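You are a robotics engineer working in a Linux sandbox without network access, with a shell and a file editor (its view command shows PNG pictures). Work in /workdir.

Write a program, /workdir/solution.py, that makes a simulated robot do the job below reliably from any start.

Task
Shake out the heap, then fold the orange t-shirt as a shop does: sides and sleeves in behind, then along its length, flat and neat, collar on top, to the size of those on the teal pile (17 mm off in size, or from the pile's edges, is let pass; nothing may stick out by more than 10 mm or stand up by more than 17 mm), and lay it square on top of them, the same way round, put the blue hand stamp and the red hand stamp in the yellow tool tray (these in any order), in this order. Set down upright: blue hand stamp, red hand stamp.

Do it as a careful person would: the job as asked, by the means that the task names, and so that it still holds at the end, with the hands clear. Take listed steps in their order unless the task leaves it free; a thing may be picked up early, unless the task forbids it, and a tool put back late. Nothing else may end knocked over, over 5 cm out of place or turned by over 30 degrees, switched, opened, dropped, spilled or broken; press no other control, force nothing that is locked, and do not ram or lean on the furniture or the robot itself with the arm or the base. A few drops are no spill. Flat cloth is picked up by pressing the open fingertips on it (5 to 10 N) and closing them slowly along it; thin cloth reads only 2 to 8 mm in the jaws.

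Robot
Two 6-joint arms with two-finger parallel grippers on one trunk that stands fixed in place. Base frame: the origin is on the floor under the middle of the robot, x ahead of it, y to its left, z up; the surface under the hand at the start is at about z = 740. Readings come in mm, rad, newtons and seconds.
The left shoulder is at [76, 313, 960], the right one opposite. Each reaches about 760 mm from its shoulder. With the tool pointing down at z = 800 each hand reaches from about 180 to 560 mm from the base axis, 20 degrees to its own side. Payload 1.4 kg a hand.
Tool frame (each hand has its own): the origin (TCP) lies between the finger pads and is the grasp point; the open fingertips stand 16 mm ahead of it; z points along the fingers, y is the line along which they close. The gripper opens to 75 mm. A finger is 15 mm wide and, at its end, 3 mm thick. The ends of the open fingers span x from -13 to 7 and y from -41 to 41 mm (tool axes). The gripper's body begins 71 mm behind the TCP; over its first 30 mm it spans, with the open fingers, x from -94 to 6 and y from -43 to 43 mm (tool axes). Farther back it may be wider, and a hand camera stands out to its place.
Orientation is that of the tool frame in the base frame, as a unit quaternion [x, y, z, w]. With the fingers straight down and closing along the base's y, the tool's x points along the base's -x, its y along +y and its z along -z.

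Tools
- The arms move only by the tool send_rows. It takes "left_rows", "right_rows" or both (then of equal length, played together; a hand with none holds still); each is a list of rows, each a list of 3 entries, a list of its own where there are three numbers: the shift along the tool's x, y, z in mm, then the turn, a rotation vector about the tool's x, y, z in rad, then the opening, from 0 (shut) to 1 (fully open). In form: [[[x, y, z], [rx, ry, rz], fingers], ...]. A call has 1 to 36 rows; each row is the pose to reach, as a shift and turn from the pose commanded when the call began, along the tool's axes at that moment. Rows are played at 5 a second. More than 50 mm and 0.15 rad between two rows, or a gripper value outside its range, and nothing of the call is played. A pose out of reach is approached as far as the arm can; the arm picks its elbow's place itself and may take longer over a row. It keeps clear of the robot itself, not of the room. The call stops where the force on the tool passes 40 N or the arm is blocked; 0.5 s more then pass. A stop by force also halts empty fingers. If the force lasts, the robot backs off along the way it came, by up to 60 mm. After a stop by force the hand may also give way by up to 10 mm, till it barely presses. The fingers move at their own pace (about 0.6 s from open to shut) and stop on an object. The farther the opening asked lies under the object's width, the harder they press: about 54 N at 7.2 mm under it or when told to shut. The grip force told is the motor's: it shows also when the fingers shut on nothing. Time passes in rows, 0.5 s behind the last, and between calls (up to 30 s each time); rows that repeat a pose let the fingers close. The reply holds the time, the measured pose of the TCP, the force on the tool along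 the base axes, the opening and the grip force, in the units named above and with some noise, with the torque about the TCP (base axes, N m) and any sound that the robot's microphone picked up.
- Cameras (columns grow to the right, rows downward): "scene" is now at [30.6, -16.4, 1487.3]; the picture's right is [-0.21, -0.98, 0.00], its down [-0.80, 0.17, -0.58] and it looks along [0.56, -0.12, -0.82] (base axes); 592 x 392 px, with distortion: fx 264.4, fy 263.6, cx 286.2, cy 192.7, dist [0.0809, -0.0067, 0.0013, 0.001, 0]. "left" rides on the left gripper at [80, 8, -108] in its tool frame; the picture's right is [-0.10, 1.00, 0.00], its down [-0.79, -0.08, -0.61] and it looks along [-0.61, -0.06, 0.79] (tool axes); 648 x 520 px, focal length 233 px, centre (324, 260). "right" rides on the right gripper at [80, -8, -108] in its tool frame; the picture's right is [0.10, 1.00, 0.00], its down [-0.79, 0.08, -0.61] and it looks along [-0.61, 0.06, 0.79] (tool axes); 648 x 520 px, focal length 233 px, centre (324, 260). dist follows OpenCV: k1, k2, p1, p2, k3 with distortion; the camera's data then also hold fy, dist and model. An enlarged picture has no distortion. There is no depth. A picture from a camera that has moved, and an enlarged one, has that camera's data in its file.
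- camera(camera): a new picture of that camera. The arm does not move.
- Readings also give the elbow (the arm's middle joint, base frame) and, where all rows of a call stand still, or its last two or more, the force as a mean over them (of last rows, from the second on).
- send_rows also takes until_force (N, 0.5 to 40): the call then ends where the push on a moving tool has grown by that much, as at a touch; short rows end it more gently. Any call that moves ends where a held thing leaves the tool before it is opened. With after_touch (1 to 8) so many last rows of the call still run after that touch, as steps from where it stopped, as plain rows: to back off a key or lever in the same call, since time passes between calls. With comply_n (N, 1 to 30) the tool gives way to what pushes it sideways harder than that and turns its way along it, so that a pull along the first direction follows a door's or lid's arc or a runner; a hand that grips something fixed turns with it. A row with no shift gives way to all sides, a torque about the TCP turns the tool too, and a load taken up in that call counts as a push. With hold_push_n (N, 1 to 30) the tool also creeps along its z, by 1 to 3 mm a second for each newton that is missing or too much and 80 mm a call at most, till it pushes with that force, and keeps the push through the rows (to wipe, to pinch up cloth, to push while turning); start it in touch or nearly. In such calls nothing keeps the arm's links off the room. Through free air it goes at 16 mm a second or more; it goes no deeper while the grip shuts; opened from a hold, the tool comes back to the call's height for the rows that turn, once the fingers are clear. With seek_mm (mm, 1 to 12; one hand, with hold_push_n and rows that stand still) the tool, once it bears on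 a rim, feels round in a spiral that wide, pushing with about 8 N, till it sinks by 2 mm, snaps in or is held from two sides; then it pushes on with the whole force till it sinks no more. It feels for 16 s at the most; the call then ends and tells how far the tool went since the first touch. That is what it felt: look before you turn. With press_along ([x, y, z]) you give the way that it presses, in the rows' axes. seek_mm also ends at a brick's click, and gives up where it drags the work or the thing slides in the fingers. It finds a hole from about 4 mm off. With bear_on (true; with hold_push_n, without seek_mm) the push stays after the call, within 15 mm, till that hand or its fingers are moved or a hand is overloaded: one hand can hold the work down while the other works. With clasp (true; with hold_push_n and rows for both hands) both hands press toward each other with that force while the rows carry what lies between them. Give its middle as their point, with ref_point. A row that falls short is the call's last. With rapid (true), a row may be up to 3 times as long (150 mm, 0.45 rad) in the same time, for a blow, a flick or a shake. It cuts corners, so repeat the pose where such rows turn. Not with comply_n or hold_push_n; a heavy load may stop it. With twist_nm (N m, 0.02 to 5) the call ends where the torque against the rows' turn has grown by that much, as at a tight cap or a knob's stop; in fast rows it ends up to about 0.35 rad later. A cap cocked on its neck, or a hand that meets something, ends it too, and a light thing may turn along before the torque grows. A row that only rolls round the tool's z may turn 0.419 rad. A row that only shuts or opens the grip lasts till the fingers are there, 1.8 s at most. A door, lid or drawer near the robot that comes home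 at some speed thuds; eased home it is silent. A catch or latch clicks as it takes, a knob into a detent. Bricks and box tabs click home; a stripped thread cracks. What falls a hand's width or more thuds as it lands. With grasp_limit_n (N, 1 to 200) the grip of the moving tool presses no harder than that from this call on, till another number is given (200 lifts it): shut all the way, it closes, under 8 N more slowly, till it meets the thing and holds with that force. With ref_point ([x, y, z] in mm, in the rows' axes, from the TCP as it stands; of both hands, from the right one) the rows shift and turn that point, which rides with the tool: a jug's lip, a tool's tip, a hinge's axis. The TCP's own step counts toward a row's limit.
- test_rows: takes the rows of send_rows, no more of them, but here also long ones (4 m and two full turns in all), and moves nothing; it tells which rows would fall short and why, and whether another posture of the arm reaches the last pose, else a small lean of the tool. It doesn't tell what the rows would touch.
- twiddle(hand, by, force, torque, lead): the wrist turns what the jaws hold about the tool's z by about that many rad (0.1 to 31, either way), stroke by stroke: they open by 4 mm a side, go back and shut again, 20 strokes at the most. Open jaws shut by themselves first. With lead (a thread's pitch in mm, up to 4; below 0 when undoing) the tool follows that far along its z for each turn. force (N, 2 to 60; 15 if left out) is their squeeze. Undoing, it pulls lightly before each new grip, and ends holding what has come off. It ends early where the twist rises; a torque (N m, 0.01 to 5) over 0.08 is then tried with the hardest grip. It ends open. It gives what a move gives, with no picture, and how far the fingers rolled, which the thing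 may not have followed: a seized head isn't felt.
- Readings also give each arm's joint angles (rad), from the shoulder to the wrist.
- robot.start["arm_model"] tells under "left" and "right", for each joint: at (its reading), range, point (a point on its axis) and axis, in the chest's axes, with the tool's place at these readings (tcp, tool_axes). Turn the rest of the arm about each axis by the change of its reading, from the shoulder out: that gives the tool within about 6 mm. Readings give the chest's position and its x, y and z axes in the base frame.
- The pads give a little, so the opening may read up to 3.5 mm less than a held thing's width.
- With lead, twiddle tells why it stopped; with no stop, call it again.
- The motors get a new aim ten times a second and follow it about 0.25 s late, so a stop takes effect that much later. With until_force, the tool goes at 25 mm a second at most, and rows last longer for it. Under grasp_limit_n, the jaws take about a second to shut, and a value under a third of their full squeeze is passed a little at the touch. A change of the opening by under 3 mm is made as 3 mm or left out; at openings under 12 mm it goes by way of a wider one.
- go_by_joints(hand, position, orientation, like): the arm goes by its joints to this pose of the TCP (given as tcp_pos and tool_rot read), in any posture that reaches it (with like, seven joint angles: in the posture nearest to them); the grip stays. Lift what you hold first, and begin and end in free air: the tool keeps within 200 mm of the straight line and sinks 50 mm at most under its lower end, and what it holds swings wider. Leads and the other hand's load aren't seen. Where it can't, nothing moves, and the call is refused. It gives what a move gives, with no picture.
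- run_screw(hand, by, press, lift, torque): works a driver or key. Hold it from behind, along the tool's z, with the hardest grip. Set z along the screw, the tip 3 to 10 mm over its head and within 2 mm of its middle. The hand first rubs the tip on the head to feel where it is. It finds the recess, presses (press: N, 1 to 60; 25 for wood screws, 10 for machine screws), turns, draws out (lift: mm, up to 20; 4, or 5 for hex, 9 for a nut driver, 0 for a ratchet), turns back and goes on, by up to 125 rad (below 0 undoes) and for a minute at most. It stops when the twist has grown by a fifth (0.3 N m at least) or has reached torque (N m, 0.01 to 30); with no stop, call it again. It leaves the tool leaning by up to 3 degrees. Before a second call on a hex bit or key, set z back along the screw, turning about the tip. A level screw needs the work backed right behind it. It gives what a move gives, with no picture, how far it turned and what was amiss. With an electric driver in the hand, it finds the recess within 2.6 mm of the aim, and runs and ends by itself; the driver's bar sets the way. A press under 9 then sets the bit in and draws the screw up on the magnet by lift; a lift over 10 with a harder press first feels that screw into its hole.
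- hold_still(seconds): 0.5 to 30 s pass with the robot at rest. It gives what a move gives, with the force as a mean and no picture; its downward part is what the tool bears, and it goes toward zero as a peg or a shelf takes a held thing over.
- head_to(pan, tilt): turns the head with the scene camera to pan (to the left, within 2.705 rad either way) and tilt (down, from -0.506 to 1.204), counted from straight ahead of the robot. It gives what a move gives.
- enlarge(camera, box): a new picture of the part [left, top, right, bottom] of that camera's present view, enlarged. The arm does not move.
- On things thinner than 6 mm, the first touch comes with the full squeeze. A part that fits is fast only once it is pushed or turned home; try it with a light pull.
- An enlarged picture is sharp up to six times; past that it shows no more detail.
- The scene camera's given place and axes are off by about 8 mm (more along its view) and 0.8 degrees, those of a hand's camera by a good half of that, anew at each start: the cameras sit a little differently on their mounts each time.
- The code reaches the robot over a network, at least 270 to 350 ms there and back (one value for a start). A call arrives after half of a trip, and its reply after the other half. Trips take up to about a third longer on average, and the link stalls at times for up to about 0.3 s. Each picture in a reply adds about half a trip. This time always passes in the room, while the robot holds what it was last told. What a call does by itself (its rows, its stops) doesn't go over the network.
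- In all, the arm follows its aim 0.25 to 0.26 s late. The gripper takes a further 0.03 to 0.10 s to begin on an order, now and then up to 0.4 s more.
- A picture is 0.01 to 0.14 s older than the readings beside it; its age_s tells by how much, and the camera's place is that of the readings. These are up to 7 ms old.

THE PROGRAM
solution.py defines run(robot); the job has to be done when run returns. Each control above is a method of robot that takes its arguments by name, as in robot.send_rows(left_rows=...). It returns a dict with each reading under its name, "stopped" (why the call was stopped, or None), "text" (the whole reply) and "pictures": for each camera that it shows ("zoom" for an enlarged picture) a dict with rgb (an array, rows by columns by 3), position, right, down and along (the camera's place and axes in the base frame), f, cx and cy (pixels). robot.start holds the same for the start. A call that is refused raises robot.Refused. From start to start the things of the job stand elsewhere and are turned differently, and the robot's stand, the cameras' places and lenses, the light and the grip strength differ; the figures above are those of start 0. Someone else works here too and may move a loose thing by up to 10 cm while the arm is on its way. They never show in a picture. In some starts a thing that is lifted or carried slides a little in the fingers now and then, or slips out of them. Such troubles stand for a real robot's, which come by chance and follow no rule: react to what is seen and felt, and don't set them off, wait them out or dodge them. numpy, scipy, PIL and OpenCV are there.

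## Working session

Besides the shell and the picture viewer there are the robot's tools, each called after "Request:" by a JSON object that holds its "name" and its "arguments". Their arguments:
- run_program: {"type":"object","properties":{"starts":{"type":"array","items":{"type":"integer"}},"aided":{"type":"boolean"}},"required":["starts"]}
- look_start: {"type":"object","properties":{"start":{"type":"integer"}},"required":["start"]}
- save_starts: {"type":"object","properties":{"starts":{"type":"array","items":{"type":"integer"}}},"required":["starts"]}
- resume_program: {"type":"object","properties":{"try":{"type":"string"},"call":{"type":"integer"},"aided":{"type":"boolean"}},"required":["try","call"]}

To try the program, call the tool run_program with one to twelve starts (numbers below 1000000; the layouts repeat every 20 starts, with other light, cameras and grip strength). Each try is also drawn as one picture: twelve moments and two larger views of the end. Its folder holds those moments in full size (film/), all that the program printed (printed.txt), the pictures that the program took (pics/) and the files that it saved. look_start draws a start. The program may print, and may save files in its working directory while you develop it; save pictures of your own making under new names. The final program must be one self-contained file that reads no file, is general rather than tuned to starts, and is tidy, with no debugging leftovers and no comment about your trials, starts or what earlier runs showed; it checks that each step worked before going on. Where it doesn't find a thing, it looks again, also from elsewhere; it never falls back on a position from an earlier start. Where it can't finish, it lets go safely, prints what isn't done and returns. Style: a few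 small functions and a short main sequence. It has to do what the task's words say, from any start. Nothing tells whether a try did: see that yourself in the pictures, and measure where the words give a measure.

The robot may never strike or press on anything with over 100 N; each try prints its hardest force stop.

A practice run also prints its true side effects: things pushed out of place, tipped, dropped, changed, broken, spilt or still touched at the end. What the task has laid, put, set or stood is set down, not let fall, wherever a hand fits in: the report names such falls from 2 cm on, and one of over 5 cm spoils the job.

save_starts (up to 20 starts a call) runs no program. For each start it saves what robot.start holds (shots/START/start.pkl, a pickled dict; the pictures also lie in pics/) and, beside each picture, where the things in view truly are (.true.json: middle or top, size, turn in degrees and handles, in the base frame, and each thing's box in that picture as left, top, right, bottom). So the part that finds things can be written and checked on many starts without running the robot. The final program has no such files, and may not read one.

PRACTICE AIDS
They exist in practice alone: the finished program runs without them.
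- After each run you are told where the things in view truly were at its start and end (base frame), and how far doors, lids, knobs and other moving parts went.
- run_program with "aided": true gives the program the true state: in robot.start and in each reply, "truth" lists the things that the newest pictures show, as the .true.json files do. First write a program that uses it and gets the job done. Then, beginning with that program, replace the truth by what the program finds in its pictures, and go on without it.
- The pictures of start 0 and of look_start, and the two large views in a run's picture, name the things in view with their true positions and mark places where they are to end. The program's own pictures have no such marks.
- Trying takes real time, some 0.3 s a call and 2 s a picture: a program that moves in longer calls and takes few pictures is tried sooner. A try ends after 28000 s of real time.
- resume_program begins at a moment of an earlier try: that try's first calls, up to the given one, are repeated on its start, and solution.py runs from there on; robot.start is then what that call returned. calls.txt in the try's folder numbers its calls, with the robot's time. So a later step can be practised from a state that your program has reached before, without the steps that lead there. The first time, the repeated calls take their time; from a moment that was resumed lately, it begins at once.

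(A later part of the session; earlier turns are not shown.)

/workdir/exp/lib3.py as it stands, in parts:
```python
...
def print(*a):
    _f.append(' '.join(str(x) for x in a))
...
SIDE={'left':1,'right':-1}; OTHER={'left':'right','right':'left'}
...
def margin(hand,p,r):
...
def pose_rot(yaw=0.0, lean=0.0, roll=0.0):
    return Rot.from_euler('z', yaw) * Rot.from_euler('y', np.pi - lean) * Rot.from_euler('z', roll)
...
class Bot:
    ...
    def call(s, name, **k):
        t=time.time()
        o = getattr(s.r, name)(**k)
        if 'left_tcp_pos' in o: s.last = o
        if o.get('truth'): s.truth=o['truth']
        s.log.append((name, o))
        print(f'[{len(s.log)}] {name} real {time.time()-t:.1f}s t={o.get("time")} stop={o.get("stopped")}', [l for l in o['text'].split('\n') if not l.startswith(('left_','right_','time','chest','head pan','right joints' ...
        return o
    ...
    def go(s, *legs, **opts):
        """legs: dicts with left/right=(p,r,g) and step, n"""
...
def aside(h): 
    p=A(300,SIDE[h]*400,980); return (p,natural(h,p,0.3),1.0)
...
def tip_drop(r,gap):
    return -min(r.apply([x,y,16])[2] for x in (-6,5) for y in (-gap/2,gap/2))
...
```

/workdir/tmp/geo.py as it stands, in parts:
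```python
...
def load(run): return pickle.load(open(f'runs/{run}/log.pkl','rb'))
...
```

```bash
cd /workdir; ls; ls runs exp tmp; cat exp/lib3.py
```

```text
exp
pics
runs
shots
solution.py
start0
tmp
exp:
kin.py
lib0.py
lib1.py
lib2.py
lib3.py

runs:
002_start1
003_start0
004_start0
004_start1
004_start12
004_start9
005_start0
005_start1
005_start10
005_start11
005_start13
005_start2
005_start3
005_start4
005_start5
005_start6
005_start7
005_start8
006_start10

tmp:
geo.py
o.png
s.png
sheet.py
sheet0.png
sheet1.png
import time, pickle, builtins
_f=[]
def print(*a):
    _f.append(' '.join(str(x) for x in a))
IDS={(-0.211, 0.956): 0, (0.01, 1.068): 1, (-0.028, 1.075): 2, (-0.047, 1.068): 3, (-0.017, 1.005): 4, (-0.058, 1.014): 5, (-0.12, 0.981): 6, (-0.124, 1.077): 7, (0.026, 1.114): 8, (0.003, 1.066): 9, (-0.021, 1.049): 10, (-0.105, 1.086): 11, (0.028, 1.187): 12, (0.131, 1.072): 13, (0.028, 1.077): 14, (-0.206, 1.157): 15, (-0.01, 1.075): 16, (-0.141, 1.052): 17, (-0.127, 1.201): 18, (-0.077, 1.075): 19}
import numpy as np, cv2
np.set_printoptions(precision=1,suppress=True,linewidth=200)
from scipy import ndimage
from scipy.spatial.transform import Rotation as Rot
BASE={'left':np.array([60.,300.,960.]),'right':np.array([60.,-300.,960.])}
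SIDE={'left':1,'right':-1}; OTHER={'left':'right','right':'left'}
def A(*v): return np.array(v,float)
def margin(hand,p,r):
    x,y,z=r.as_matrix().T
    w=np.asarray(p,float)-44*x-166.4*z-BASE[hand]
    q=np.arctan2(w[1],w[0]); best=-9
    for q1 in (q, q-np.sign(q)*np.pi):
        out=np.array([np.cos(q1),np.sin(q1),0]); side=np.array([-out[1],out[0],0])
        q6=np.arcsin(np.clip(z@side,-1,1))
        lean=np.arctan2(z@out,-z[2])
        a=w@out-20-73.7*np.sin(lean); b=w[2]+73.7*np.cos(lean)
        d=np.hypot(a,b); L1,L2=264.0,252.2
        q4=np.pi+0.24-np.arccos(np.clip((L1*L1+L2*L2-d*d)/(2*L1*L2),-1,1))
        q2=np.arctan2(a,b)-np.arccos(np.clip((L1*L1+d*d-L2*L2)/(2*L1*d),-1,1))
        q5=np.pi-lean-q2-q4
        y0=np.cross(z,np.cross(side,z)); y0/=np.linalg.norm(y0)
        q7=np.arctan2(np.cross(y0,y)@z,y0@y)
        best=max(best,min((514-d)/200,1.536-abs(q5),1.536-abs(q6),2.06-abs(q7),q2+1.536,2.06-q2,2.0-abs(q1),3.054-q4))
    return best
def pose_rot(yaw=0.0, lean=0.0, roll=0.0):
    return Rot.from_euler('z', yaw) * Rot.from_euler('y', np.pi - lean) * Rot.from_euler('z', roll)
def heading(h,p):
    d=np.asarray(p,float)[:2]-BASE[h][:2]; return np.arctan2(d[1],d[0])
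def natural(h,p,lean=0.0,roll=0.0,m=0.08):
    for l in np.arange(lean,2.0,0.05):
        r=pose_rot(heading(h,p),l,roll)
        if margin(h,p,r)>m: return r
    print('UNREACHABLE',h,p); return pose_rot(heading(h,p),1.5,roll)

class Bot:
    def __init__(s, robot):
        s.r = robot; s.last = robot.start; s.log = []; s.truth=robot.start.get('truth'); s.tipfix={h:np.zeros(3) for h in SIDE}; s.off=np.zeros(2)
        if 'left_tcp_pos' not in s.last: s.last=robot.hold_still(seconds=0.5)
        s.cmd = {h: (np.array(s.last[h+'_tcp_pos']), Rot.from_quat(s.last[h+'_tool_rot'])) for h in ('left','right')}
        s.grip = {h:(1.0 if s.last[h+'_finger_gap']>72 else 0.0 if s.last[h+'_finger_force']>10 else s.last[h+'_finger_gap']/75) for h in SIDE}
    def call(s, name, **k):
        t=time.time()
        o = getattr(s.r, name)(**k)
        if 'left_tcp_pos' in o: s.last = o
        if o.get('truth'): s.truth=o['truth']
        s.log.append((name, o))
        print(f'[{len(s.log)}] {name} real {time.time()-t:.1f}s t={o.get("time")} stop={o.get("stopped")}', [l for l in o['text'].split('\n') if not l.startswith(('left_','right_','time','chest','head pan','right joints','left joints','taken'))] or '')
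        return o
    def shirt(s):
        t=[t for t in s.truth if 'orange' in t['name']]
        if t: s._shirt=t[0]
        return s._shirt
    def show(s, h):
        o=s.last; p,r=s.cmd[h]
        print('   ',h,'cmd',p.round(1),'err',(o[h+'_tcp_pos']-p).round(1),np.degrees((Rot.from_quat(o[h+'_tool_rot'])*r.inv()).as_rotvec()).round(1),'F',o.get(h+'_mean force',o[h+'_wrist_force']),'gap',o[h+'_finger_gap'],o[h+'_finger_force'])
    def go(s, *legs, **opts):
        """legs: dicts with left/right=(p,r,g) and step, n"""
        hands=[h for h in SIDE if any(h in l for l in legs)]
        cur={h:(*s.cmd[h],s.grip[h]) for h in hands}; rows={h:[] for h in hands}
        for leg in legs:
            n=leg.get('n',1); to={}
            for h in hands:
                p0,r0,g0=cur[h]; p,r,g=leg.get(h,(None,None,None))
                p=p0 if p is None else np.array(p,float); r=r0 if r is None else r; g=g0 if g is None else g
                to[h]=(p,r,g); k=3 if opts.get('rapid') else 1
                n=max(n,int(np.ceil(np.linalg.norm(p-p0)/leg.get('step',48))),int(np.ceil((r0.inv()*r).magnitude()/(0.145*k))))
            for h in hands:
                (p0,r0,g0),(p,r,g)=cur[h],to[h]; w=(r0.inv()*r).as_rotvec()
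                for i in range(1,n+1):
                    rows[h].append((p0+(p-p0)*i/n, r0*Rot.from_rotvec(w*i/n), g0+(g-g0)*i/n))
            cur=to
        for h in hands:
            m=min(margin(h,p,r) for p,r,g in rows[h])
            if m<0: print('   !! margin',h,round(m,2))
        N=len(rows[hands[0]])
        for a in range(0,N,36):
            k={}
            for h in hands:
                p0,r0=s.cmd[h]
                k[h+'_rows']=[[r0.inv().apply(p-p0).tolist(),(r0.inv()*r).as_rotvec().tolist(),float(np.clip(g,0,1))] for p,r,g in rows[h][a:a+36]]
                p,r,g=rows[h][a:a+36][-1]; s.cmd[h]=(p,r); s.grip[h]=g
            o=s.call('send_rows',**k,**opts)
            if o['stopped']:
                for h in hands: s.cmd[h]=(np.array(o[h+'_tcp_pos']), Rot.from_quat(o[h+'_tool_rot']))
                break
            o['cmd']={h:(s.cmd[h][0],s.cmd[h][1].as_quat()) for h in SIDE}
        for h in hands: s.show(h)
        return o
    def save(s):
        pickle.dump(s.log,open('log.pkl','wb')); open('log.txt','w').write('\n'.join(_f)+'\n')
def park(h): 
    p=A(200,SIDE[h]*520,980); return (p,pose_rot(SIDE[h]*0.8),1.0)

def pr(b):
    t=b.shirt(); print('   truth',t['own_corners'],t['neck'],t['lies_open'],t['top_z'])
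def run(robot):
    b=Bot(robot); b.id=IDS.get(tuple(b.last['head pan, tilt']),-1)
    try: main(b)
    except Exception:
        import traceback; print(traceback.format_exc()); raise
    finally: b.save()
def air_grasp(b,h,tip,up=22):
    p=np.array(tip,float)+[0,0,up]
    r=natural(h,p,1.0); z=r.apply([0,0,1]); d=z*[1,1,0]; d/=np.linalg.norm(d)
    b.go({h:(p-110*d-[0,0,10],r,1.0)},{h:(p+8*d,r,1.0),'step':35},{h:(None,None,0.0),'n':2},{'n':1})
    pr(b)
def both(x,w,z,lean=1.0,y=0,g=None):
    return {h:([x,y+SIDE[h]*w/2,z],natural(h,[x,y+SIDE[h]*w/2,z],lean),g) for h in SIDE}
def aside(h): 
    p=A(300,SIDE[h]*400,980); return (p,natural(h,p,0.3),1.0)
def look(b):
    o=b.call('enlarge',camera='scene',box=[170,95,450,285]); pr(b); return o
def down_rot(h,p,close_dir,lean=0.0):
    """tool down, closing along close_dir (angle), leaning outward as far as reach needs"""
    hd=heading(h,p); yaw=close_dir-np.pi/2; yaw=hd+(yaw-hd+np.pi/2)%np.pi-np.pi/2
    for l in np.arange(lean,1.2,0.05):
        r=pose_rot(yaw,l)
        if margin(h,p,r)>0.05: return r
    print('UNREACH',h,p); return r

TABLE=740.0
def project(p, P):
    d=np.asarray(P,float)-p['position']
    z=np.maximum(d@p['along'],1e-3); x=d@p['right']/z; y=d@p['down']/z
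    if p.get('dist') is not None:
        k1,k2,p1,p2,k3=p['dist']; r=x*x+y*y; g=1+k1*r+k2*r*r+k3*r**3
        x,y=x*g+2*p1*x*y+p2*(r+2*x*x), y*g+p1*(r+2*y*y)+2*p2*x*y
    return np.stack([p['cx']+p['f']*x,p['cy']+p.get('fy',p['f'])*y],-1)
def ray(p,u,v):
    return p['along']+p['right']*(u-p['cx'])/p['f']+p['down']*(v-p['cy'])/p.get('fy',p['f'])
def chroma(rgb):
    l=np.log(cv2.GaussianBlur(rgb.astype(np.float32),(0,0),0.8)+4)
    c=np.stack([l[...,0]-l[...,1],l[...,1]-l[...,2]],-1)
    grey=c[(np.abs(c).max(-1)<0.22)&(l[...,1]>4.0)]
    return c-np.median(grey,0)
def orange(rgb):
    a,b=np.moveaxis(chroma(rgb),-1,0)
    return (a>0.25)&(a>b*1.0)&(a<0.9)&(b>0.03)
class View:
    """top view: row i is x0+i*s, column j is y0+j*s"""
    def __init__(v,p,x0,x1,y0,y1,z,s=2.0):
        v.o=A(x0,y0); v.s=s
        X,Y=np.meshgrid(np.arange(x0,x1,s),np.arange(y0,y1,s),indexing='ij')
        v.uv=project(p,np.stack([X,Y,np.full_like(X,z)],-1)).astype(np.float32); v.p=p
        v.rgb=v.warp(p['rgb']); v.seen=v.warp(np.ones(p['rgb'].shape[:2],np.float32))>0.99
    def warp(v,im): return cv2.remap(im,v.uv[...,0],v.uv[...,1],cv2.INTER_LINEAR)
    def xy(v,ij): return v.o+np.asarray(ij)*v.s
    def ij(v,xy): return (np.asarray(xy)[...,:2]-v.o)/v.s
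    def draw(v,name,pts=(),lines=(),k=1.5):
        im=cv2.resize(v.rgb[::-1,::-1,::-1],None,fx=k,fy=k,interpolation=cv2.INTER_CUBIC); H,W=v.rgb.shape[:2]
        def px(q): i,j=v.ij(q); return (int((W-0.5-j)*k),int((H-0.5-i)*k))
        for l in lines: cv2.polylines(im,[np.array([px(q) for q in l])],False,(255,255,0),1)
        for q in pts: cv2.circle(im,px(q),3,(255,0,0),-1)
        cv2.imwrite(name,im)
def largest(m):
    n,lab,st,_=cv2.connectedComponentsWithStats(m.astype(np.uint8))
    return lab==1+st[1:,4].argmax() if n>1 else m
def zoom(b,x0=190,x1=720,y0=-400,y1=260):
    if not hasattr(b,'scene'): b.scene=b.call('camera',camera='scene')['pictures']['scene']
    uv=project(b.scene,[(x,y,TABLE) for x in (x0,x1) for y in (y0,y1)])
    box=[int(v) for v in (*np.maximum(uv.min(0),0),*np.minimum(uv.max(0),(591,391)))]
    return b.call('enlarge',camera='scene',box=box)['pictures']['zoom']
def see(b,z=743,name=None):
    p=zoom(b); v=View(p,170,780,-420,300,z)
    m=largest(cv2.morphologyEx((v.warp(orange(p['rgb']).astype(np.float32))>0.5).astype(np.uint8),cv2.MORPH_OPEN,np.ones((2,2))))
    v.cloth=m; v.mask=ndimage.binary_fill_holes(m); b.view=v
    c=max(cv2.findContours(v.mask.astype(np.uint8),cv2.RETR_EXTERNAL,cv2.CHAIN_APPROX_NONE)[0],key=len)[:,0,::-1]
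    v.outline=v.xy(c); print('   area',v.mask.sum()*4)
    if b.truth: pr(b)
    v.draw(f'see{len(b.log):03d}.png')
    return v
def fit_tips(b,h,p,o):
    """camera shift that puts the fingertips where they are seen"""
    R=Rot.from_quat(o[h+'_tool_rot']); T=A(*o[h+'_tcp_pos']); g=o[h+'_finger_gap']/2
    grey=cv2.GaussianBlur(p['rgb'].max(-1).astype(np.float32),(0,0),0.8); out=[]
    for sg in (-1,1):
        tip=T+R.apply([4,sg*(g+1),16]); uv=project(p,tip); u,v=np.round(uv).astype(int)
        w=grey[v-25:v+45,u-25:u+26]; thr=(np.percentile(w,8)+np.percentile(w,75))/2
        n,lab=cv2.connectedComponents((w<thr).astype(np.uint8))
        ids=lab[-1][lab[-1]>0]
        if len(ids)==0: continue
        ii,jj=np.nonzero(lab==np.bincount(ids).argmax()); top=ii.min()
        out.append((A(u-25+jj[ii<=top+2].mean(),v-25+top)-uv)*((tip-p['position'])@p['along'])/p['f'])
    d=np.mean(out,0); print('   tips',h,out)
    return R.inv().apply(-(d[0]*p['right']+d[1]*p['down']))
def calibrate(b):
    for h in SIDE:
        b.tipfix[h]=fit_tips(b,h,b.call('camera',camera=h)['pictures'][h],b.last)
def hand_pic(b,h):
    p=dict(b.call('camera',camera=h)['pictures'][h])
    p['position']=p['position']+Rot.from_quat(b.last[h+'_tool_rot']).apply(b.tipfix[h]); return p
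def register(b,h,xy,z=743,reach=36,half=70):
    """shift from the scene's top view to the hand's, around xy"""
    p=hand_pic(b,h); v=b.view; c=np.round((xy+b.off)/2)*2; r=half+reach
    w=View(p,c[0]-r,c[0]+r,c[1]-r,c[1]+r,z)
    m=w.warp(orange(p['rgb']).astype(np.float32))
    u,vv=w.uv[...,0],w.uv[...,1]; gap=b.last[h+'_finger_gap']
    known=w.seen&((vv<212)|((np.abs(u-324)>gap*0.85+25+(vv-212)*1.0)&(vv<340)))
    sign=((2*m-1)*known).astype(np.float32)
    c0=np.round(v.ij(xy)).astype(int); n=half//2
    big=np.pad(v.cloth.astype(np.float32),n)[c0[0]:c0[0]+2*n,c0[1]:c0[1]+2*n]
    g=np.exp(-((np.arange(2*n)-n)/(n*0.7))**2); t=((2*big-1)*np.outer(g,g)).astype(np.float32)
    sc=cv2.matchTemplate(sign,t,cv2.TM_CCORR); nm=cv2.matchTemplate(known.astype(np.float32),np.abs(t),cv2.TM_CCORR)
    I,J=np.meshgrid(*[np.arange(k) for k in sc.shape],indexing='ij'); sh=np.stack([I,J],-1)*2.0-reach
    miss=(nm-sc)/2/np.maximum(nm,0.3*np.abs(t).sum())
    cost=miss+(sh**2).sum(-1)*1.5e-5+(nm<0.3*np.abs(t).sum()); k=np.unravel_index(cost.argmin(),cost.shape)
    shift=c+sh[k]-v.xy(c0); print('   register',h,shift,'miss %.3f'%miss[k])
    w.draw(f'reg{len(b.log):03d}.png',[xy+shift],[v.outline+shift],k=2)
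    return shift
def tool_down(h,p,out,lean=0.0):
    """fingers close along the direction out; leans away from the shoulder as far as reach needs"""
    hd=heading(h,p); roll=(np.arctan2(out[1],out[0])-np.pi/2-hd+np.pi/2)%np.pi-np.pi/2
    yaw=hd+roll
    for l in np.arange(lean,1.2,0.05):
        r=pose_rot(yaw,l)
        if margin(h,p,r)>0.06: return r
    print('UNREACH',h,p); return r
def tip_drop(r,gap):
    return -min(r.apply([x,y,16])[2] for x in (-6,5) for y in (-gap/2,gap/2))
def tip_offset(r): return r.apply([-2,0,16])
def pinch(b,T,gap=45,press=15,lift=40,z=742,reg=True,lean=0.0,dbg=False):
    """T: hand -> (xy in the scene's view, closing direction)"""
    R={h:tool_down(h,A(*xy,765),d,lean) for h,(xy,d) in T.items()}
    def at(h,xy,dz): return A(*(xy-tip_offset(R[h])[:2]),z+tip_drop(R[h],gap)+dz)
    back={h:R[h].apply([-15,0,0])[:2] for h in T}
    b.go({h:(at(h,T[h][0]+b.off+back[h],110),R[h],gap/75) for h in T},{h:(at(h,T[h][0]+b.off+back[h],45),None,None) for h in T},{'n':1})
    G={}; S={}
    for h in T:
        S[h]=register(b,h,T[h][0],z+1) if reg else b.off
        e=(A(*b.last[h+'_tcp_pos'])-b.cmd[h][0])[:2]
        G[h]=T[h][0]+S[h]
    b.off=np.mean(list(S.values()),0)
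    b.go({h:(at(h,G[h],25),None,None) for h in T},{**{h:(at(h,G[h],5),None,None) for h in T},'n':1},{'n':1})
    E={h:(A(*b.last[h+'_tcp_pos'])-b.cmd[h][0])[:2]*0.8 for h in T}
    b.go({**{h:(at(h,G[h]-E[h],-press),None,None) for h in T},'n':2},{'n':1})
    if dbg:
        for h in T: b.call('camera',camera=h)
    b.go({h:(None,None,0.0) for h in T},{'n':1},{**{h:(at(h,G[h],lift),None,None) for h in T},'n':2})
    if dbg:
        for h in T: b.call('camera',camera=h)
    return G
def unit(v): return v/np.linalg.norm(v)
def extreme(v,near,d,r=60):
    o=v.outline[np.linalg.norm(v.outline-np.asarray(near)[:2],axis=1)<r]; s=o@d
    return o[s>s.max()-2].mean(0)
```

```bash
cd /workdir; cat tmp/geo.py; cat tmp/sheet.py; sed -n '/^def main/,$p' solution.py
```

```text
import numpy as np, cv2
def project(p, P):
    P=np.asarray(P,float); d=P-p['position']
    z=d@p['along']; x=d@p['right']/z; y=d@p['down']/z
    if p.get('dist') is not None:
        k1,k2,p1,p2,k3=p['dist']; r=x*x+y*y; g=1+k1*r+k2*r*r+k3*r**3
        x,y=x*g+2*p1*x*y+p2*(r+2*x*x), y*g+p1*(r+2*y*y)+2*p2*x*y
    return np.stack([p['cx']+p['f']*x,p['cy']+p.get('fy',p['f'])*y],-1)
def ortho(p,x0,x1,y0,y1,z,s=1.0):
    xs=np.arange(x1,x0,-s); ys=np.arange(y1,y0,-s)
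    X,Y=np.meshgrid(xs,ys,indexing='ij')
    uv=project(p,np.stack([X,Y,np.full_like(X,z)],-1)).astype(np.float32)
    return cv2.remap(p['rgb'],uv[...,0],uv[...,1],cv2.INTER_CUBIC)
def grid(im,x0,x1,y0,y1,s=1.0,step=100):
    im=im.copy()
    for x in range(int(np.ceil(x0/step))*step,int(x1)+1,step):
        r=int((x1-x)/s); cv2.line(im,(0,r),(im.shape[1],r),(255,255,255),1); cv2.putText(im,str(x),(2,r-2),0,.4,(0,255,255),1)
    for y in range(int(np.ceil(y0/step))*step,int(y1)+1,step):
        c=int((y1-y)/s); cv2.line(im,(c,0),(c,im.shape[0]),(255,255,255),1); cv2.putText(im,str(y),(c+2,12),0,.4,(0,255,255),1)
    return im
import pickle, json
def load(run): return pickle.load(open(f'runs/{run}/log.pkl','rb'))
def pics(run,cam=None):
    out=[]
    for i,(n,o) in enumerate(load(run)):
        for c,p in o.get('pictures',{}).items():
            if cam is None or c==cam: out.append((i+1,c,p,o))
    return out
def shirt_truth(o):
    t=[t for t in o.get('truth',[]) if 'orange' in t['name']]; return t[0] if t else None
import sys, cv2, numpy as np, glob
def sheet(files,out,cols=3,w=592,labels=None):
    ims=[]
    for i,f in enumerate(files):
        im=cv2.imread(f) if isinstance(f,str) else f
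        im=cv2.resize(im,(w,int(im.shape[0]*w/im.shape[1])),interpolation=cv2.INTER_AREA if im.shape[1]>w else cv2.INTER_CUBIC)
        lab=labels[i] if labels else (f.replace('runs/','').replace('/pics','').replace('.png','') if isinstance(f,str) else str(i))
        cv2.putText(im,lab,(4,14),0,0.45,(0,0,0),3); cv2.putText(im,lab,(4,14),0,0.45,(0,255,255),1)
        ims.append(im)
    rows=[]
    for r in range(0,len(ims),cols):
        row=ims[r:r+cols]; H=max(i.shape[0] for i in row)
        row=[np.vstack([i,np.zeros((H-i.shape[0],w,3),np.uint8)]) for i in row]
        row+=[np.zeros((H,w,3),np.uint8)]*(cols-len(row))
        rows.append(np.hstack(row))
    cv2.imwrite(out,np.vstack(rows))
if __name__=='__main__':
    sheet(sys.argv[3:],'tmp/s.png',int(sys.argv[1]),int(sys.argv[2]))
def main(b):
    calibrate(b)
    v=see(b)
    C=np.array(b.shirt()['own_corners'])[:2,:2]; C=C[np.argsort(-C[:,1])]
    T={}
    for h,c in zip(SIDE,C):
        d=unit(A(-1,SIDE[h])); T[h]=(extreme(v,c,d)-14*d,d)
    G=pinch(b,T,dbg=True)
    b.go(hold(350,240,1000,0.6),hold(350,240,1220,1.2),{'n':2}); pr(b)
    for w in (260,275,290,305):
        b.go(hold(350,w,1220,1.2),{'n':2}); pr(b)
    b.call('camera',camera='scene')
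    W=275
    b.go(hold(300,W,1190,1.1),{'n':3})
    b.go({**hold(690,W,1190,1.2),'step':140},{**hold(500,W,900,0.7),'step':140},{**hold(400,W,810,0.3),'step':80},{**hold(250,W,775,0.1),'step':45},{**hold(235,W,762,0.1),'step':45},rapid=True); pr(b)
    b.call('camera',camera='left')
    b.go(hold(235,W,762,0.1,g=0.5),hold(225,W,850,0.1),{h:aside(h) for h in SIDE})
    see(b)
```

View /workdir/start0/pics/000_scene.png

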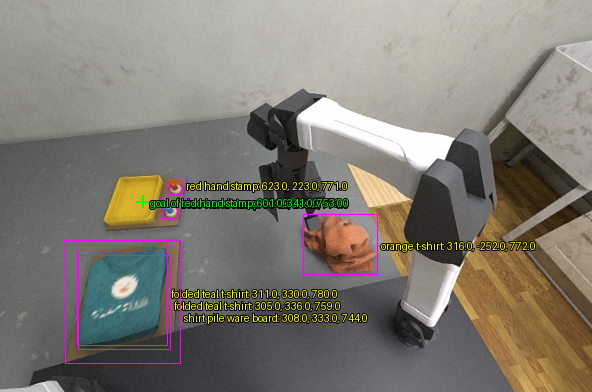

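```bash
cd /workdir; ls runs/005_start10 runs/005_start10/pics runs/006_start10 runs/006_start10/pics; cat runs/005_start10/log.txt | cut -c1-260; python3 - <<'E'
import json,glob
t=json.load(open(glob.glob('shots/0/pics/*scene*.true.json')[0]))
print(json.dumps(t)[:3000])
E
```

```text
runs/005_start10:
calls.txt
film
film.png
log.pkl
log.txt
pics
printed.txt
solution.py

runs/005_start10/pics:
000_left.json
000_left.png
000_right.json
000_right.png
000_scene.json
000_scene.png
011_zoom.json
011_zoom.png
015_left.json
015_left.png
016_right.json
016_right.png
020_left.json
020_left.png
021_right.json
021_right.png
024_scene.json
024_scene.png
027_zoom.json
027_zoom.png

runs/006_start10:
calls.txt
film
film.png
log.pkl
log.txt
pics
printed.txt
reg006.png
reg007.png
see004.png
see025.png
solution.py

runs/006_start10/pics:
028_zoom.json
028_zoom.png
029_left.json
029_left.png
030_right.json
030_right.png
031_scene.json
031_scene.png
032_zoom.json
032_zoom.png
035_left.json
035_left.png
036_right.json
036_right.png
039_left.json
039_left.png
040_right.json
040_right.png
043_left.json
043_left.png
044_right.json
044_right.png
052_scene.json
052_scene.png
055_left.json
055_left.png
058_zoom.json
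058_zoom.png
[1] head_to real 0.8s t=1.2 stop=None 
[2] send_rows real 106.3s t=14.0 stop=None 
    left cmd [300. 300. 980.] err [ 0.  -0.5  0.7] [-0.2 -0.3 -0.3] F [-1.2, 0.4, -0.86] gap 75.1 0.1
    right cmd [ 400.  -50. 1250.] err [-1.1 -2.8 -5.4] [-0.3  1.5 -0.6] F [0.13, 0.08, 0.02] gap 5.4 5.3
lowest 2
[3] send_rows real 93.0s t=24.1 stop=None 
    left cmd [389.7 -22.6 971. ] err [-4.2  0.9 -2.7] [-0.1  0.6  0.1] F [-0.95, 0.86, -0.02] gap 3.2 41.0
   truth [[504.0, -13.0, 1122.0], [418.0, 24.0, 1083.0], [380.0, -29.0, 945.0], [479.0, -52.0, 1007.0]] [377.0, -76.0, 1000.0] 0.12 1276.0
[4] send_rows real 53.9s t=28.7 stop=None 
    left cmd [ 400.   50. 1300.] err [-5.7 -4.3 -3. ] [ 0.1  0.5 -0.9] F [-1.02, 0.26, -0.98] gap 3.2 41.0
    right cmd [ 280. -300. 1050.] err [-3.2  1.7  0.4] [-0.3  0.4  0.1] F [0.11, 0.84, 1.28] gap 75.1 0.1
   truth [[474.0, 61.0, 936.0], [354.0, 91.0, 1078.0], [393.0, 29.0, 1281.0], [385.0, -6.0, 942.0]] [380.0, 60.0, 1133.0] 0.12 1354.0
lowest 3
[5] send_rows real 50.9s t=34.9 stop=None 
    right cmd [ 3.909e+02 -6.000e-01  9.640e+02] err [-1.8 -1.7 -2. ] [ 0.1  0.4 -0.2] F [-0.37, -0.66, 0.06] gap 2.7 53.0
   truth [[475.0, 66.0, 937.0], [366.0, 103.0, 1078.0], [394.0, 29.0, 1281.0], [394.0, 7.0, 937.0]] [385.0, 66.0, 1134.0] 0.1 1354.0
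L 369.91459756503946
[6] send_rows real 108.0s t=47.8 stop=None 
    left cmd [300. 400. 980.] err [-0.7  2.1 -1.6] [ 0.5 -0.1  0.4] F [-0.5, -1.1, -1.0] gap 75.1 0.0
    right cmd [ 300. -400.  980.] err [ 1.  -0.3 -1.2] [-0.5 -0.3  0.1] F [-0.4, 0.1, -1.0] gap 75.1 0.0
[7] enlarge real 1.3s t=None stop=None ['2.09 times; it has an f, cx and cy of its own']
   truth [[564.0, -169.0, 742.0], [546.0, 103.0, 742.0], [267.0, 125.0, 741.0], [275.0, -247.0, 741.0]] [336.0, -90.0, 742.0] 0.64 804.0
[8] send_rows real 6.1s t=52.9 stop=None 
    left cmd [525.5  79.6 768. ] err [0.2 2.3 5.5] [ 0.4 -0.1  0.8] F [-1.64, 1.03, 0.45] gap 38.9 0.0
    right cmd [ 540.6 -148.5  768. ] err [ 2.3 -1.2 10.4] [ 0.2 -0.5 -0.7] F [-0.69, -0.43, 0.9] gap 38.9 0.0
[9] send_rows real 10.1s t=54.9 stop=None 
    left cmd [525.5  79.6 744. ] err [ 3.4  0.1 14.9] [ 0.1 -0.9  0.6] F [-0.31, 1.18, 5.6] gap 38.9 0.0
    right cmd [ 540.6 -148.5  744. ] err [ 3.7 -0.8 13.1] [ 0.2 -0.8 -0.7] F [-0.04, -0.25, 3.19] gap 38.9 0.1
[10] camera real 4.5s t=None stop=None 
[11] camera real 3.8s t=None stop=None 
[12] send_rows real 61.5s t=64.1 stop=None 
    left cmd [525.5  79.6 744. ] err [ 3.9 -0.5 14.3] [-0.2 -1.2  0.7] F [1.97, -0.8, 4.79] gap 3.8 48.9
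    right cmd [ 540.6 -148.5  744. ] err [ 4.1 -0.9 12.7] [ 0.1 -0.9 -0.7] F [2.28, 1.06, 4.37] gap 7.0 7.2
[13] send_rows real 12.4s t=66.1 stop=None 
    left cmd [525.5  79.6 816. ] err [ -1.1   2.8 -12.9] [0.8 0.7 0.6] F [2.5, -1.7, -1.5] gap 3.8 48.8
    right cmd [ 540.6 -148.5  816. ] err [ -2.5  -3.7 -11.7] [-0.4  0.9 -0.5] F [-0.1, -1.0, -0.8] gap 4.3 53.1
   truth [[553.0, -169.0, 782.0], [520.0, 101.0, 788.0], [269.0, 126.0, 741.0], [278.0, -250.0, 741.0]] [336.0, -88.0, 742.0] 0.6 810.0
[14] camera real 2.4s t=None stop=None 
[15] camera real 3.1s t=None stop=None 
W 228.59493759055763
[16] send_rows real 26.8s t=70.9 stop=None 
    left cmd [ 430.    54.3 1230. ] err [ 2.6 -6.6 -8.1] [ 0.5  0.7 -1.5] F [-0.46, 0.22, -2.11] gap 3.8 48.4
    right cmd [ 430.  -174.3 1230. ] err [ 2.7  2.3 -4.3] [-0.4  0.9  1.4] F [0.43, 0.1, -0.01] gap 4.1 53.4
   truth [[446.0, -185.0, 1192.0], [426.0, 42.0, 1208.0], [446.0, 85.0, 905.0], [539.0, -138.0, 931.0]] [436.0, -119.0, 861.0] 0.13 1253.0
[17] camera real 2.4s t=None stop=None 
[18] send_rows real 76.3s t=88.6 stop=None 
    left cmd [300. 400. 980.] err [-0.4 -0.2 -0.1] [0.7 0.2 0. ] F [0.9, 0.1, -1.0] gap 74.8 0.0
    right cmd [ 300. -400.  980.] err [-1.3 -0.8 -1.1] [-0.6 -0.3  0.5] F [-0.9, -0.2, -1.2] gap 75.1 0.1
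[19] enlarge real 1.1s t=None stop=None ['2.09 times; it has an f, cx and cy of its own']
   truth [[255.0, -214.0, 751.0], [242.0, 62.0, 753.0], [469.0, 118.0, 741.0], [511.0, -302.0, 747.0]] [603.0, -89.0, 746.0] 0.74 775.0
{"time_s": 0.0, "things": [{"name": "orange t-shirt", "centre": [316.0, -252.0, 772.0], "corners": [[265.0, -353.0, 744.0], [433.0, -204.0, 748.0], [360.0, -154.0, 742.0], [216.0, -323.0, 744.0]], "top_z": 851.0, "own_corners": [[320.0, -331.0, 741.0], [311.0, -259.0, 741.0], [414.0, -203.0, 741.0], [239.0, -307.0, 741.0]], "lies_open": 0.2, "neck": [338.0, -168.0, 745.0], "box": [303, 214, 377, 274]}, {"name": "blue hand stamp", "centre": [534.0, 236.0, 771.0], "size": [34.0, 34.0, 45.0], "yaw": -99.0, "tilt": 0, "foot_top_z": [749.0, 794.0], "box": [163, 204, 177, 218]}, {"name": "tray", "top": [601.0, 341.0, 753.0], "size": [124.0, 164.0], "yaw": -99.0}, {"name": "red hand stamp", "centre": [623.0, 223.0, 771.0], "size": [34.0, 34.0, 45.0], "yaw": -99.0, "tilt": 0, "foot_top_z": [749.0, 794.0], "box": [169, 181, 182, 194]}, {"name": "folded teal t-shirt", "centre": [311.0, 330.0, 780.0], "size": [189.0, 229.0, 21.0], "yaw": -91.0, "tilt": 0, "foot_top_z": [770.0, 790.0], "box": [77, 245, 167, 345]}, {"name": "folded teal t-shirt", "centre": [305.0, 336.0, 759.0], "size": [189.0, 229.0, 21.0], "yaw": -93.0, "tilt": 0, "foot_top_z": [749.0, 770.0], "box": [78, 255, 170, 349]}, {"name": "shirt pile ware board", "centre": [308.0, 333.0, 744.0], "size": [230.0, 260.0, 9.0], "yaw": -92.0, "tilt": 0, "foot_top_z": [740.0, 749.0], "box": [65, 240, 180, 363]}]}
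```

View /workdir/runs/005_start10/film.png

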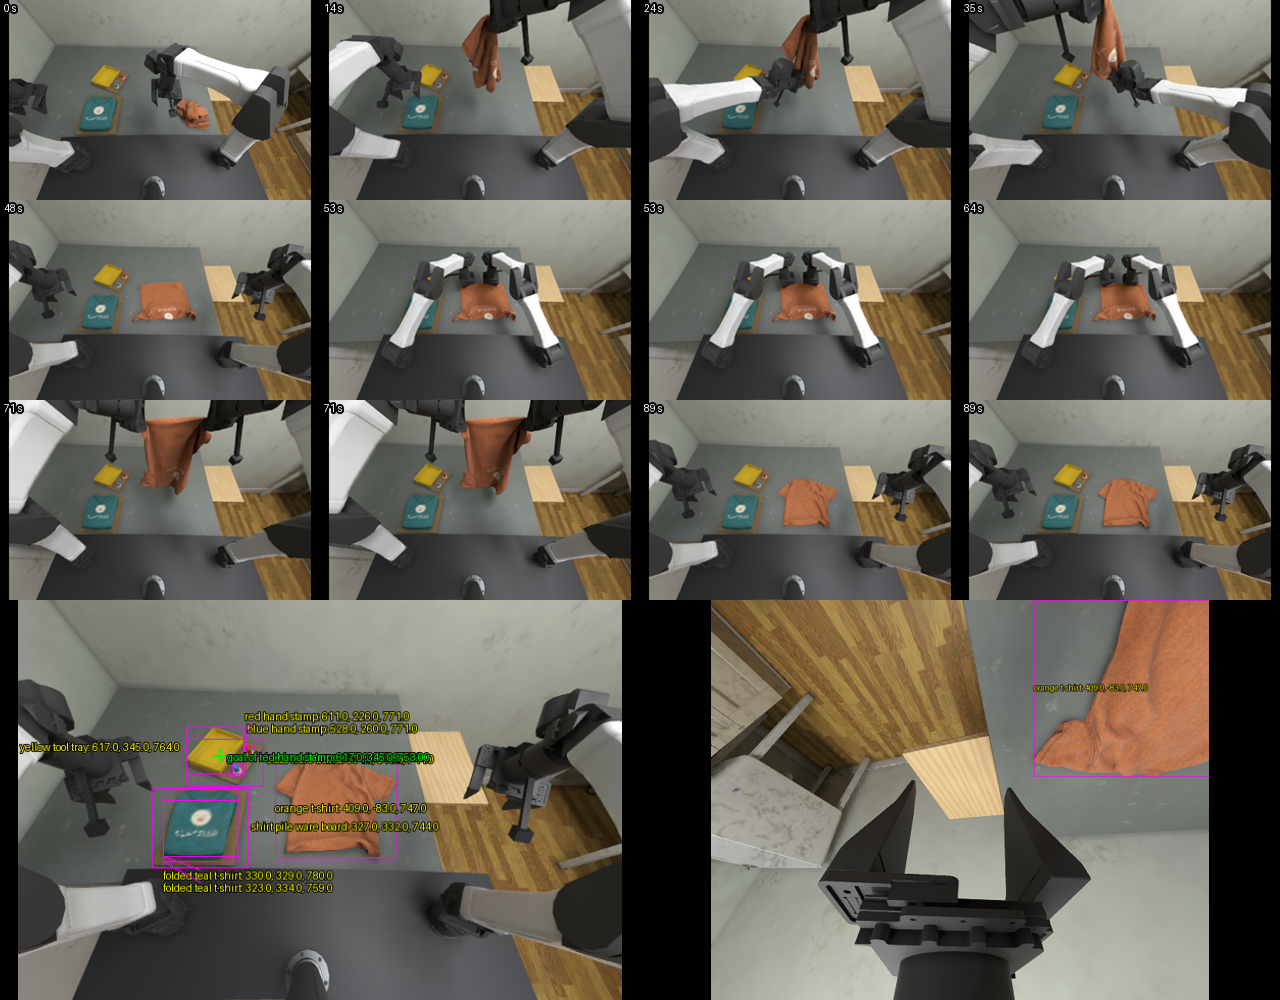

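```bash
cd /workdir; cat exp/lib3.py > solution.py; cat >> solution.py <<'E'
def rows_for(b,h,poses,g=0.6):
    p0,r0=b.cmd[h]
    return [[r0.inv().apply(np.array(p,float)-p0).tolist(),(r0.inv()*r).as_rotvec().tolist(),g] for p,r in poses]
def main(b):
    b.call('head_to',pan=0,tilt=1.05)
    b.go({h:aside(h) for h in SIDE})
    first=True
    for h,y in (('left',0),('right',-180)):
      s=SIDE[h]
      for yaw in (0,45,90,135,-45,-90):
        for lean,roll in ((0,0),(30,0),(55,0),(55,90),(55,-90),(30,90),(30,-90)):
            r=pose_rot(-s*np.radians(yaw),np.radians(lean),s*np.radians(roll))
            z=742+tip_drop(r,45)
            P=[([400,y,900],r)]+[([x,y,z],r) for x in range(420,140,-10)]
            m=[round(margin(h,p,r),2) for p,r in P]
            if m[0]<0 or m[1]<0: 
                print(h,yaw,lean,roll,'skip',m[:2]); continue
            o=b.r.test_rows(**{h+'_rows':rows_for(b,h,P)})
            if first: print(o.keys()); first=False
            neg=[P[i][0][0] for i in range(len(P)) if m[i]<0]
            print(h,yaw,lean,roll,'neg from',neg[:1],'|',o['text'][:330].replace('\n',' / '))
    for x in (300,450,620):
      for yaw in (0,45,90,-45):
        for lean,roll in ((0,0),(30,0),(55,0),(55,90),(55,-90)):
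            k={}; ok=True
            for h,s in SIDE.items():
                r=pose_rot(-s*np.radians(yaw),np.radians(lean),s*np.radians(roll))
                P=[([x,-60+s*200,900],r)]+[([x,-60+s*w/2,800],r) for w in range(320,0,-10)]
                ok&=min(margin(h,p,r) for p,r in P[:20])>0
                k[h+'_rows']=rows_for(b,h,P)
            if not ok: print('both',x,yaw,lean,roll,'skip'); continue
            o=b.r.test_rows(**k)
            print('both',x,yaw,lean,roll,'|',o['text'][:330].replace('\n',' / '))
E
```

```text
(no output)
```

Request:
{"name": "run_program", "arguments": {"starts": [1], "aided": true}}

```text
start 1: the program ran to its end; ended at 36 s after 86 calls; force stops 0; side effects: none; picture: runs/007_start1/film.png
truly, at the start (base frame, mm): orange t-shirt middle [316.0, -252.0, 772.0], its own corners (two of the hem, then the upper outer ends) [[320.0, -331.0, 741.0], [311.0, -259.0, 741.0], [414.0, -203.0, 741.0], [239.0, -307.0, 741.0]], the middle of its top edge [338.0, -168.0, 745.0], 20% lying open; blue hand stamp middle [525.0, 250.0, 771.0], turned -90.0 degrees; tray top [575.0, 363.0, 753.0], turned -90.0 degrees; red hand stamp middle [615.0, 250.0, 771.0], turned -90.0 degrees; folded teal t-shirt middle [318.0, 314.0, 780.0], turned -88.0 degrees; folded teal t-shirt middle [311.0, 320.0, 759.0], turned -91.0 degrees; shirt pile ware board middle [315.0, 317.0, 744.0], turned -89.0 degrees; yellow tool tray middle [575.0, 363.0, 764.0], turned -90.0 degrees; class ware board middle [575.0, 330.0, 744.0], turned -90.0 degrees
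truly, at the end (base frame, mm): orange t-shirt middle [316.0, -252.0, 772.0], its own corners (two of the hem, then the upper outer ends) [[320.0, -331.0, 741.0], [311.0, -259.0, 741.0], [414.0, -203.0, 741.0], [239.0, -307.0, 741.0]], the middle of its top edge [338.0, -168.0, 745.0], 20% lying open; blue hand stamp middle [525.0, 250.0, 771.0], turned -90.0 degrees; tray top [575.0, 363.0, 753.0], turned -90.0 degrees; red hand stamp middle [615.0, 250.0, 771.0], turned -90.0 degrees; folded teal t-shirt middle [318.0, 314.0, 780.0], turned -88.0 degrees; folded teal t-shirt middle [311.0, 320.0, 759.0], turned -91.0 degrees; shirt pile ware board middle [315.0, 317.0, 744.0], turned -89.0 degrees; yellow tool tray middle [575.0, 363.0, 764.0], turned -90.0 degrees; class ware board middle [575.0, 330.0, 744.0], turned -90.0 degrees
```

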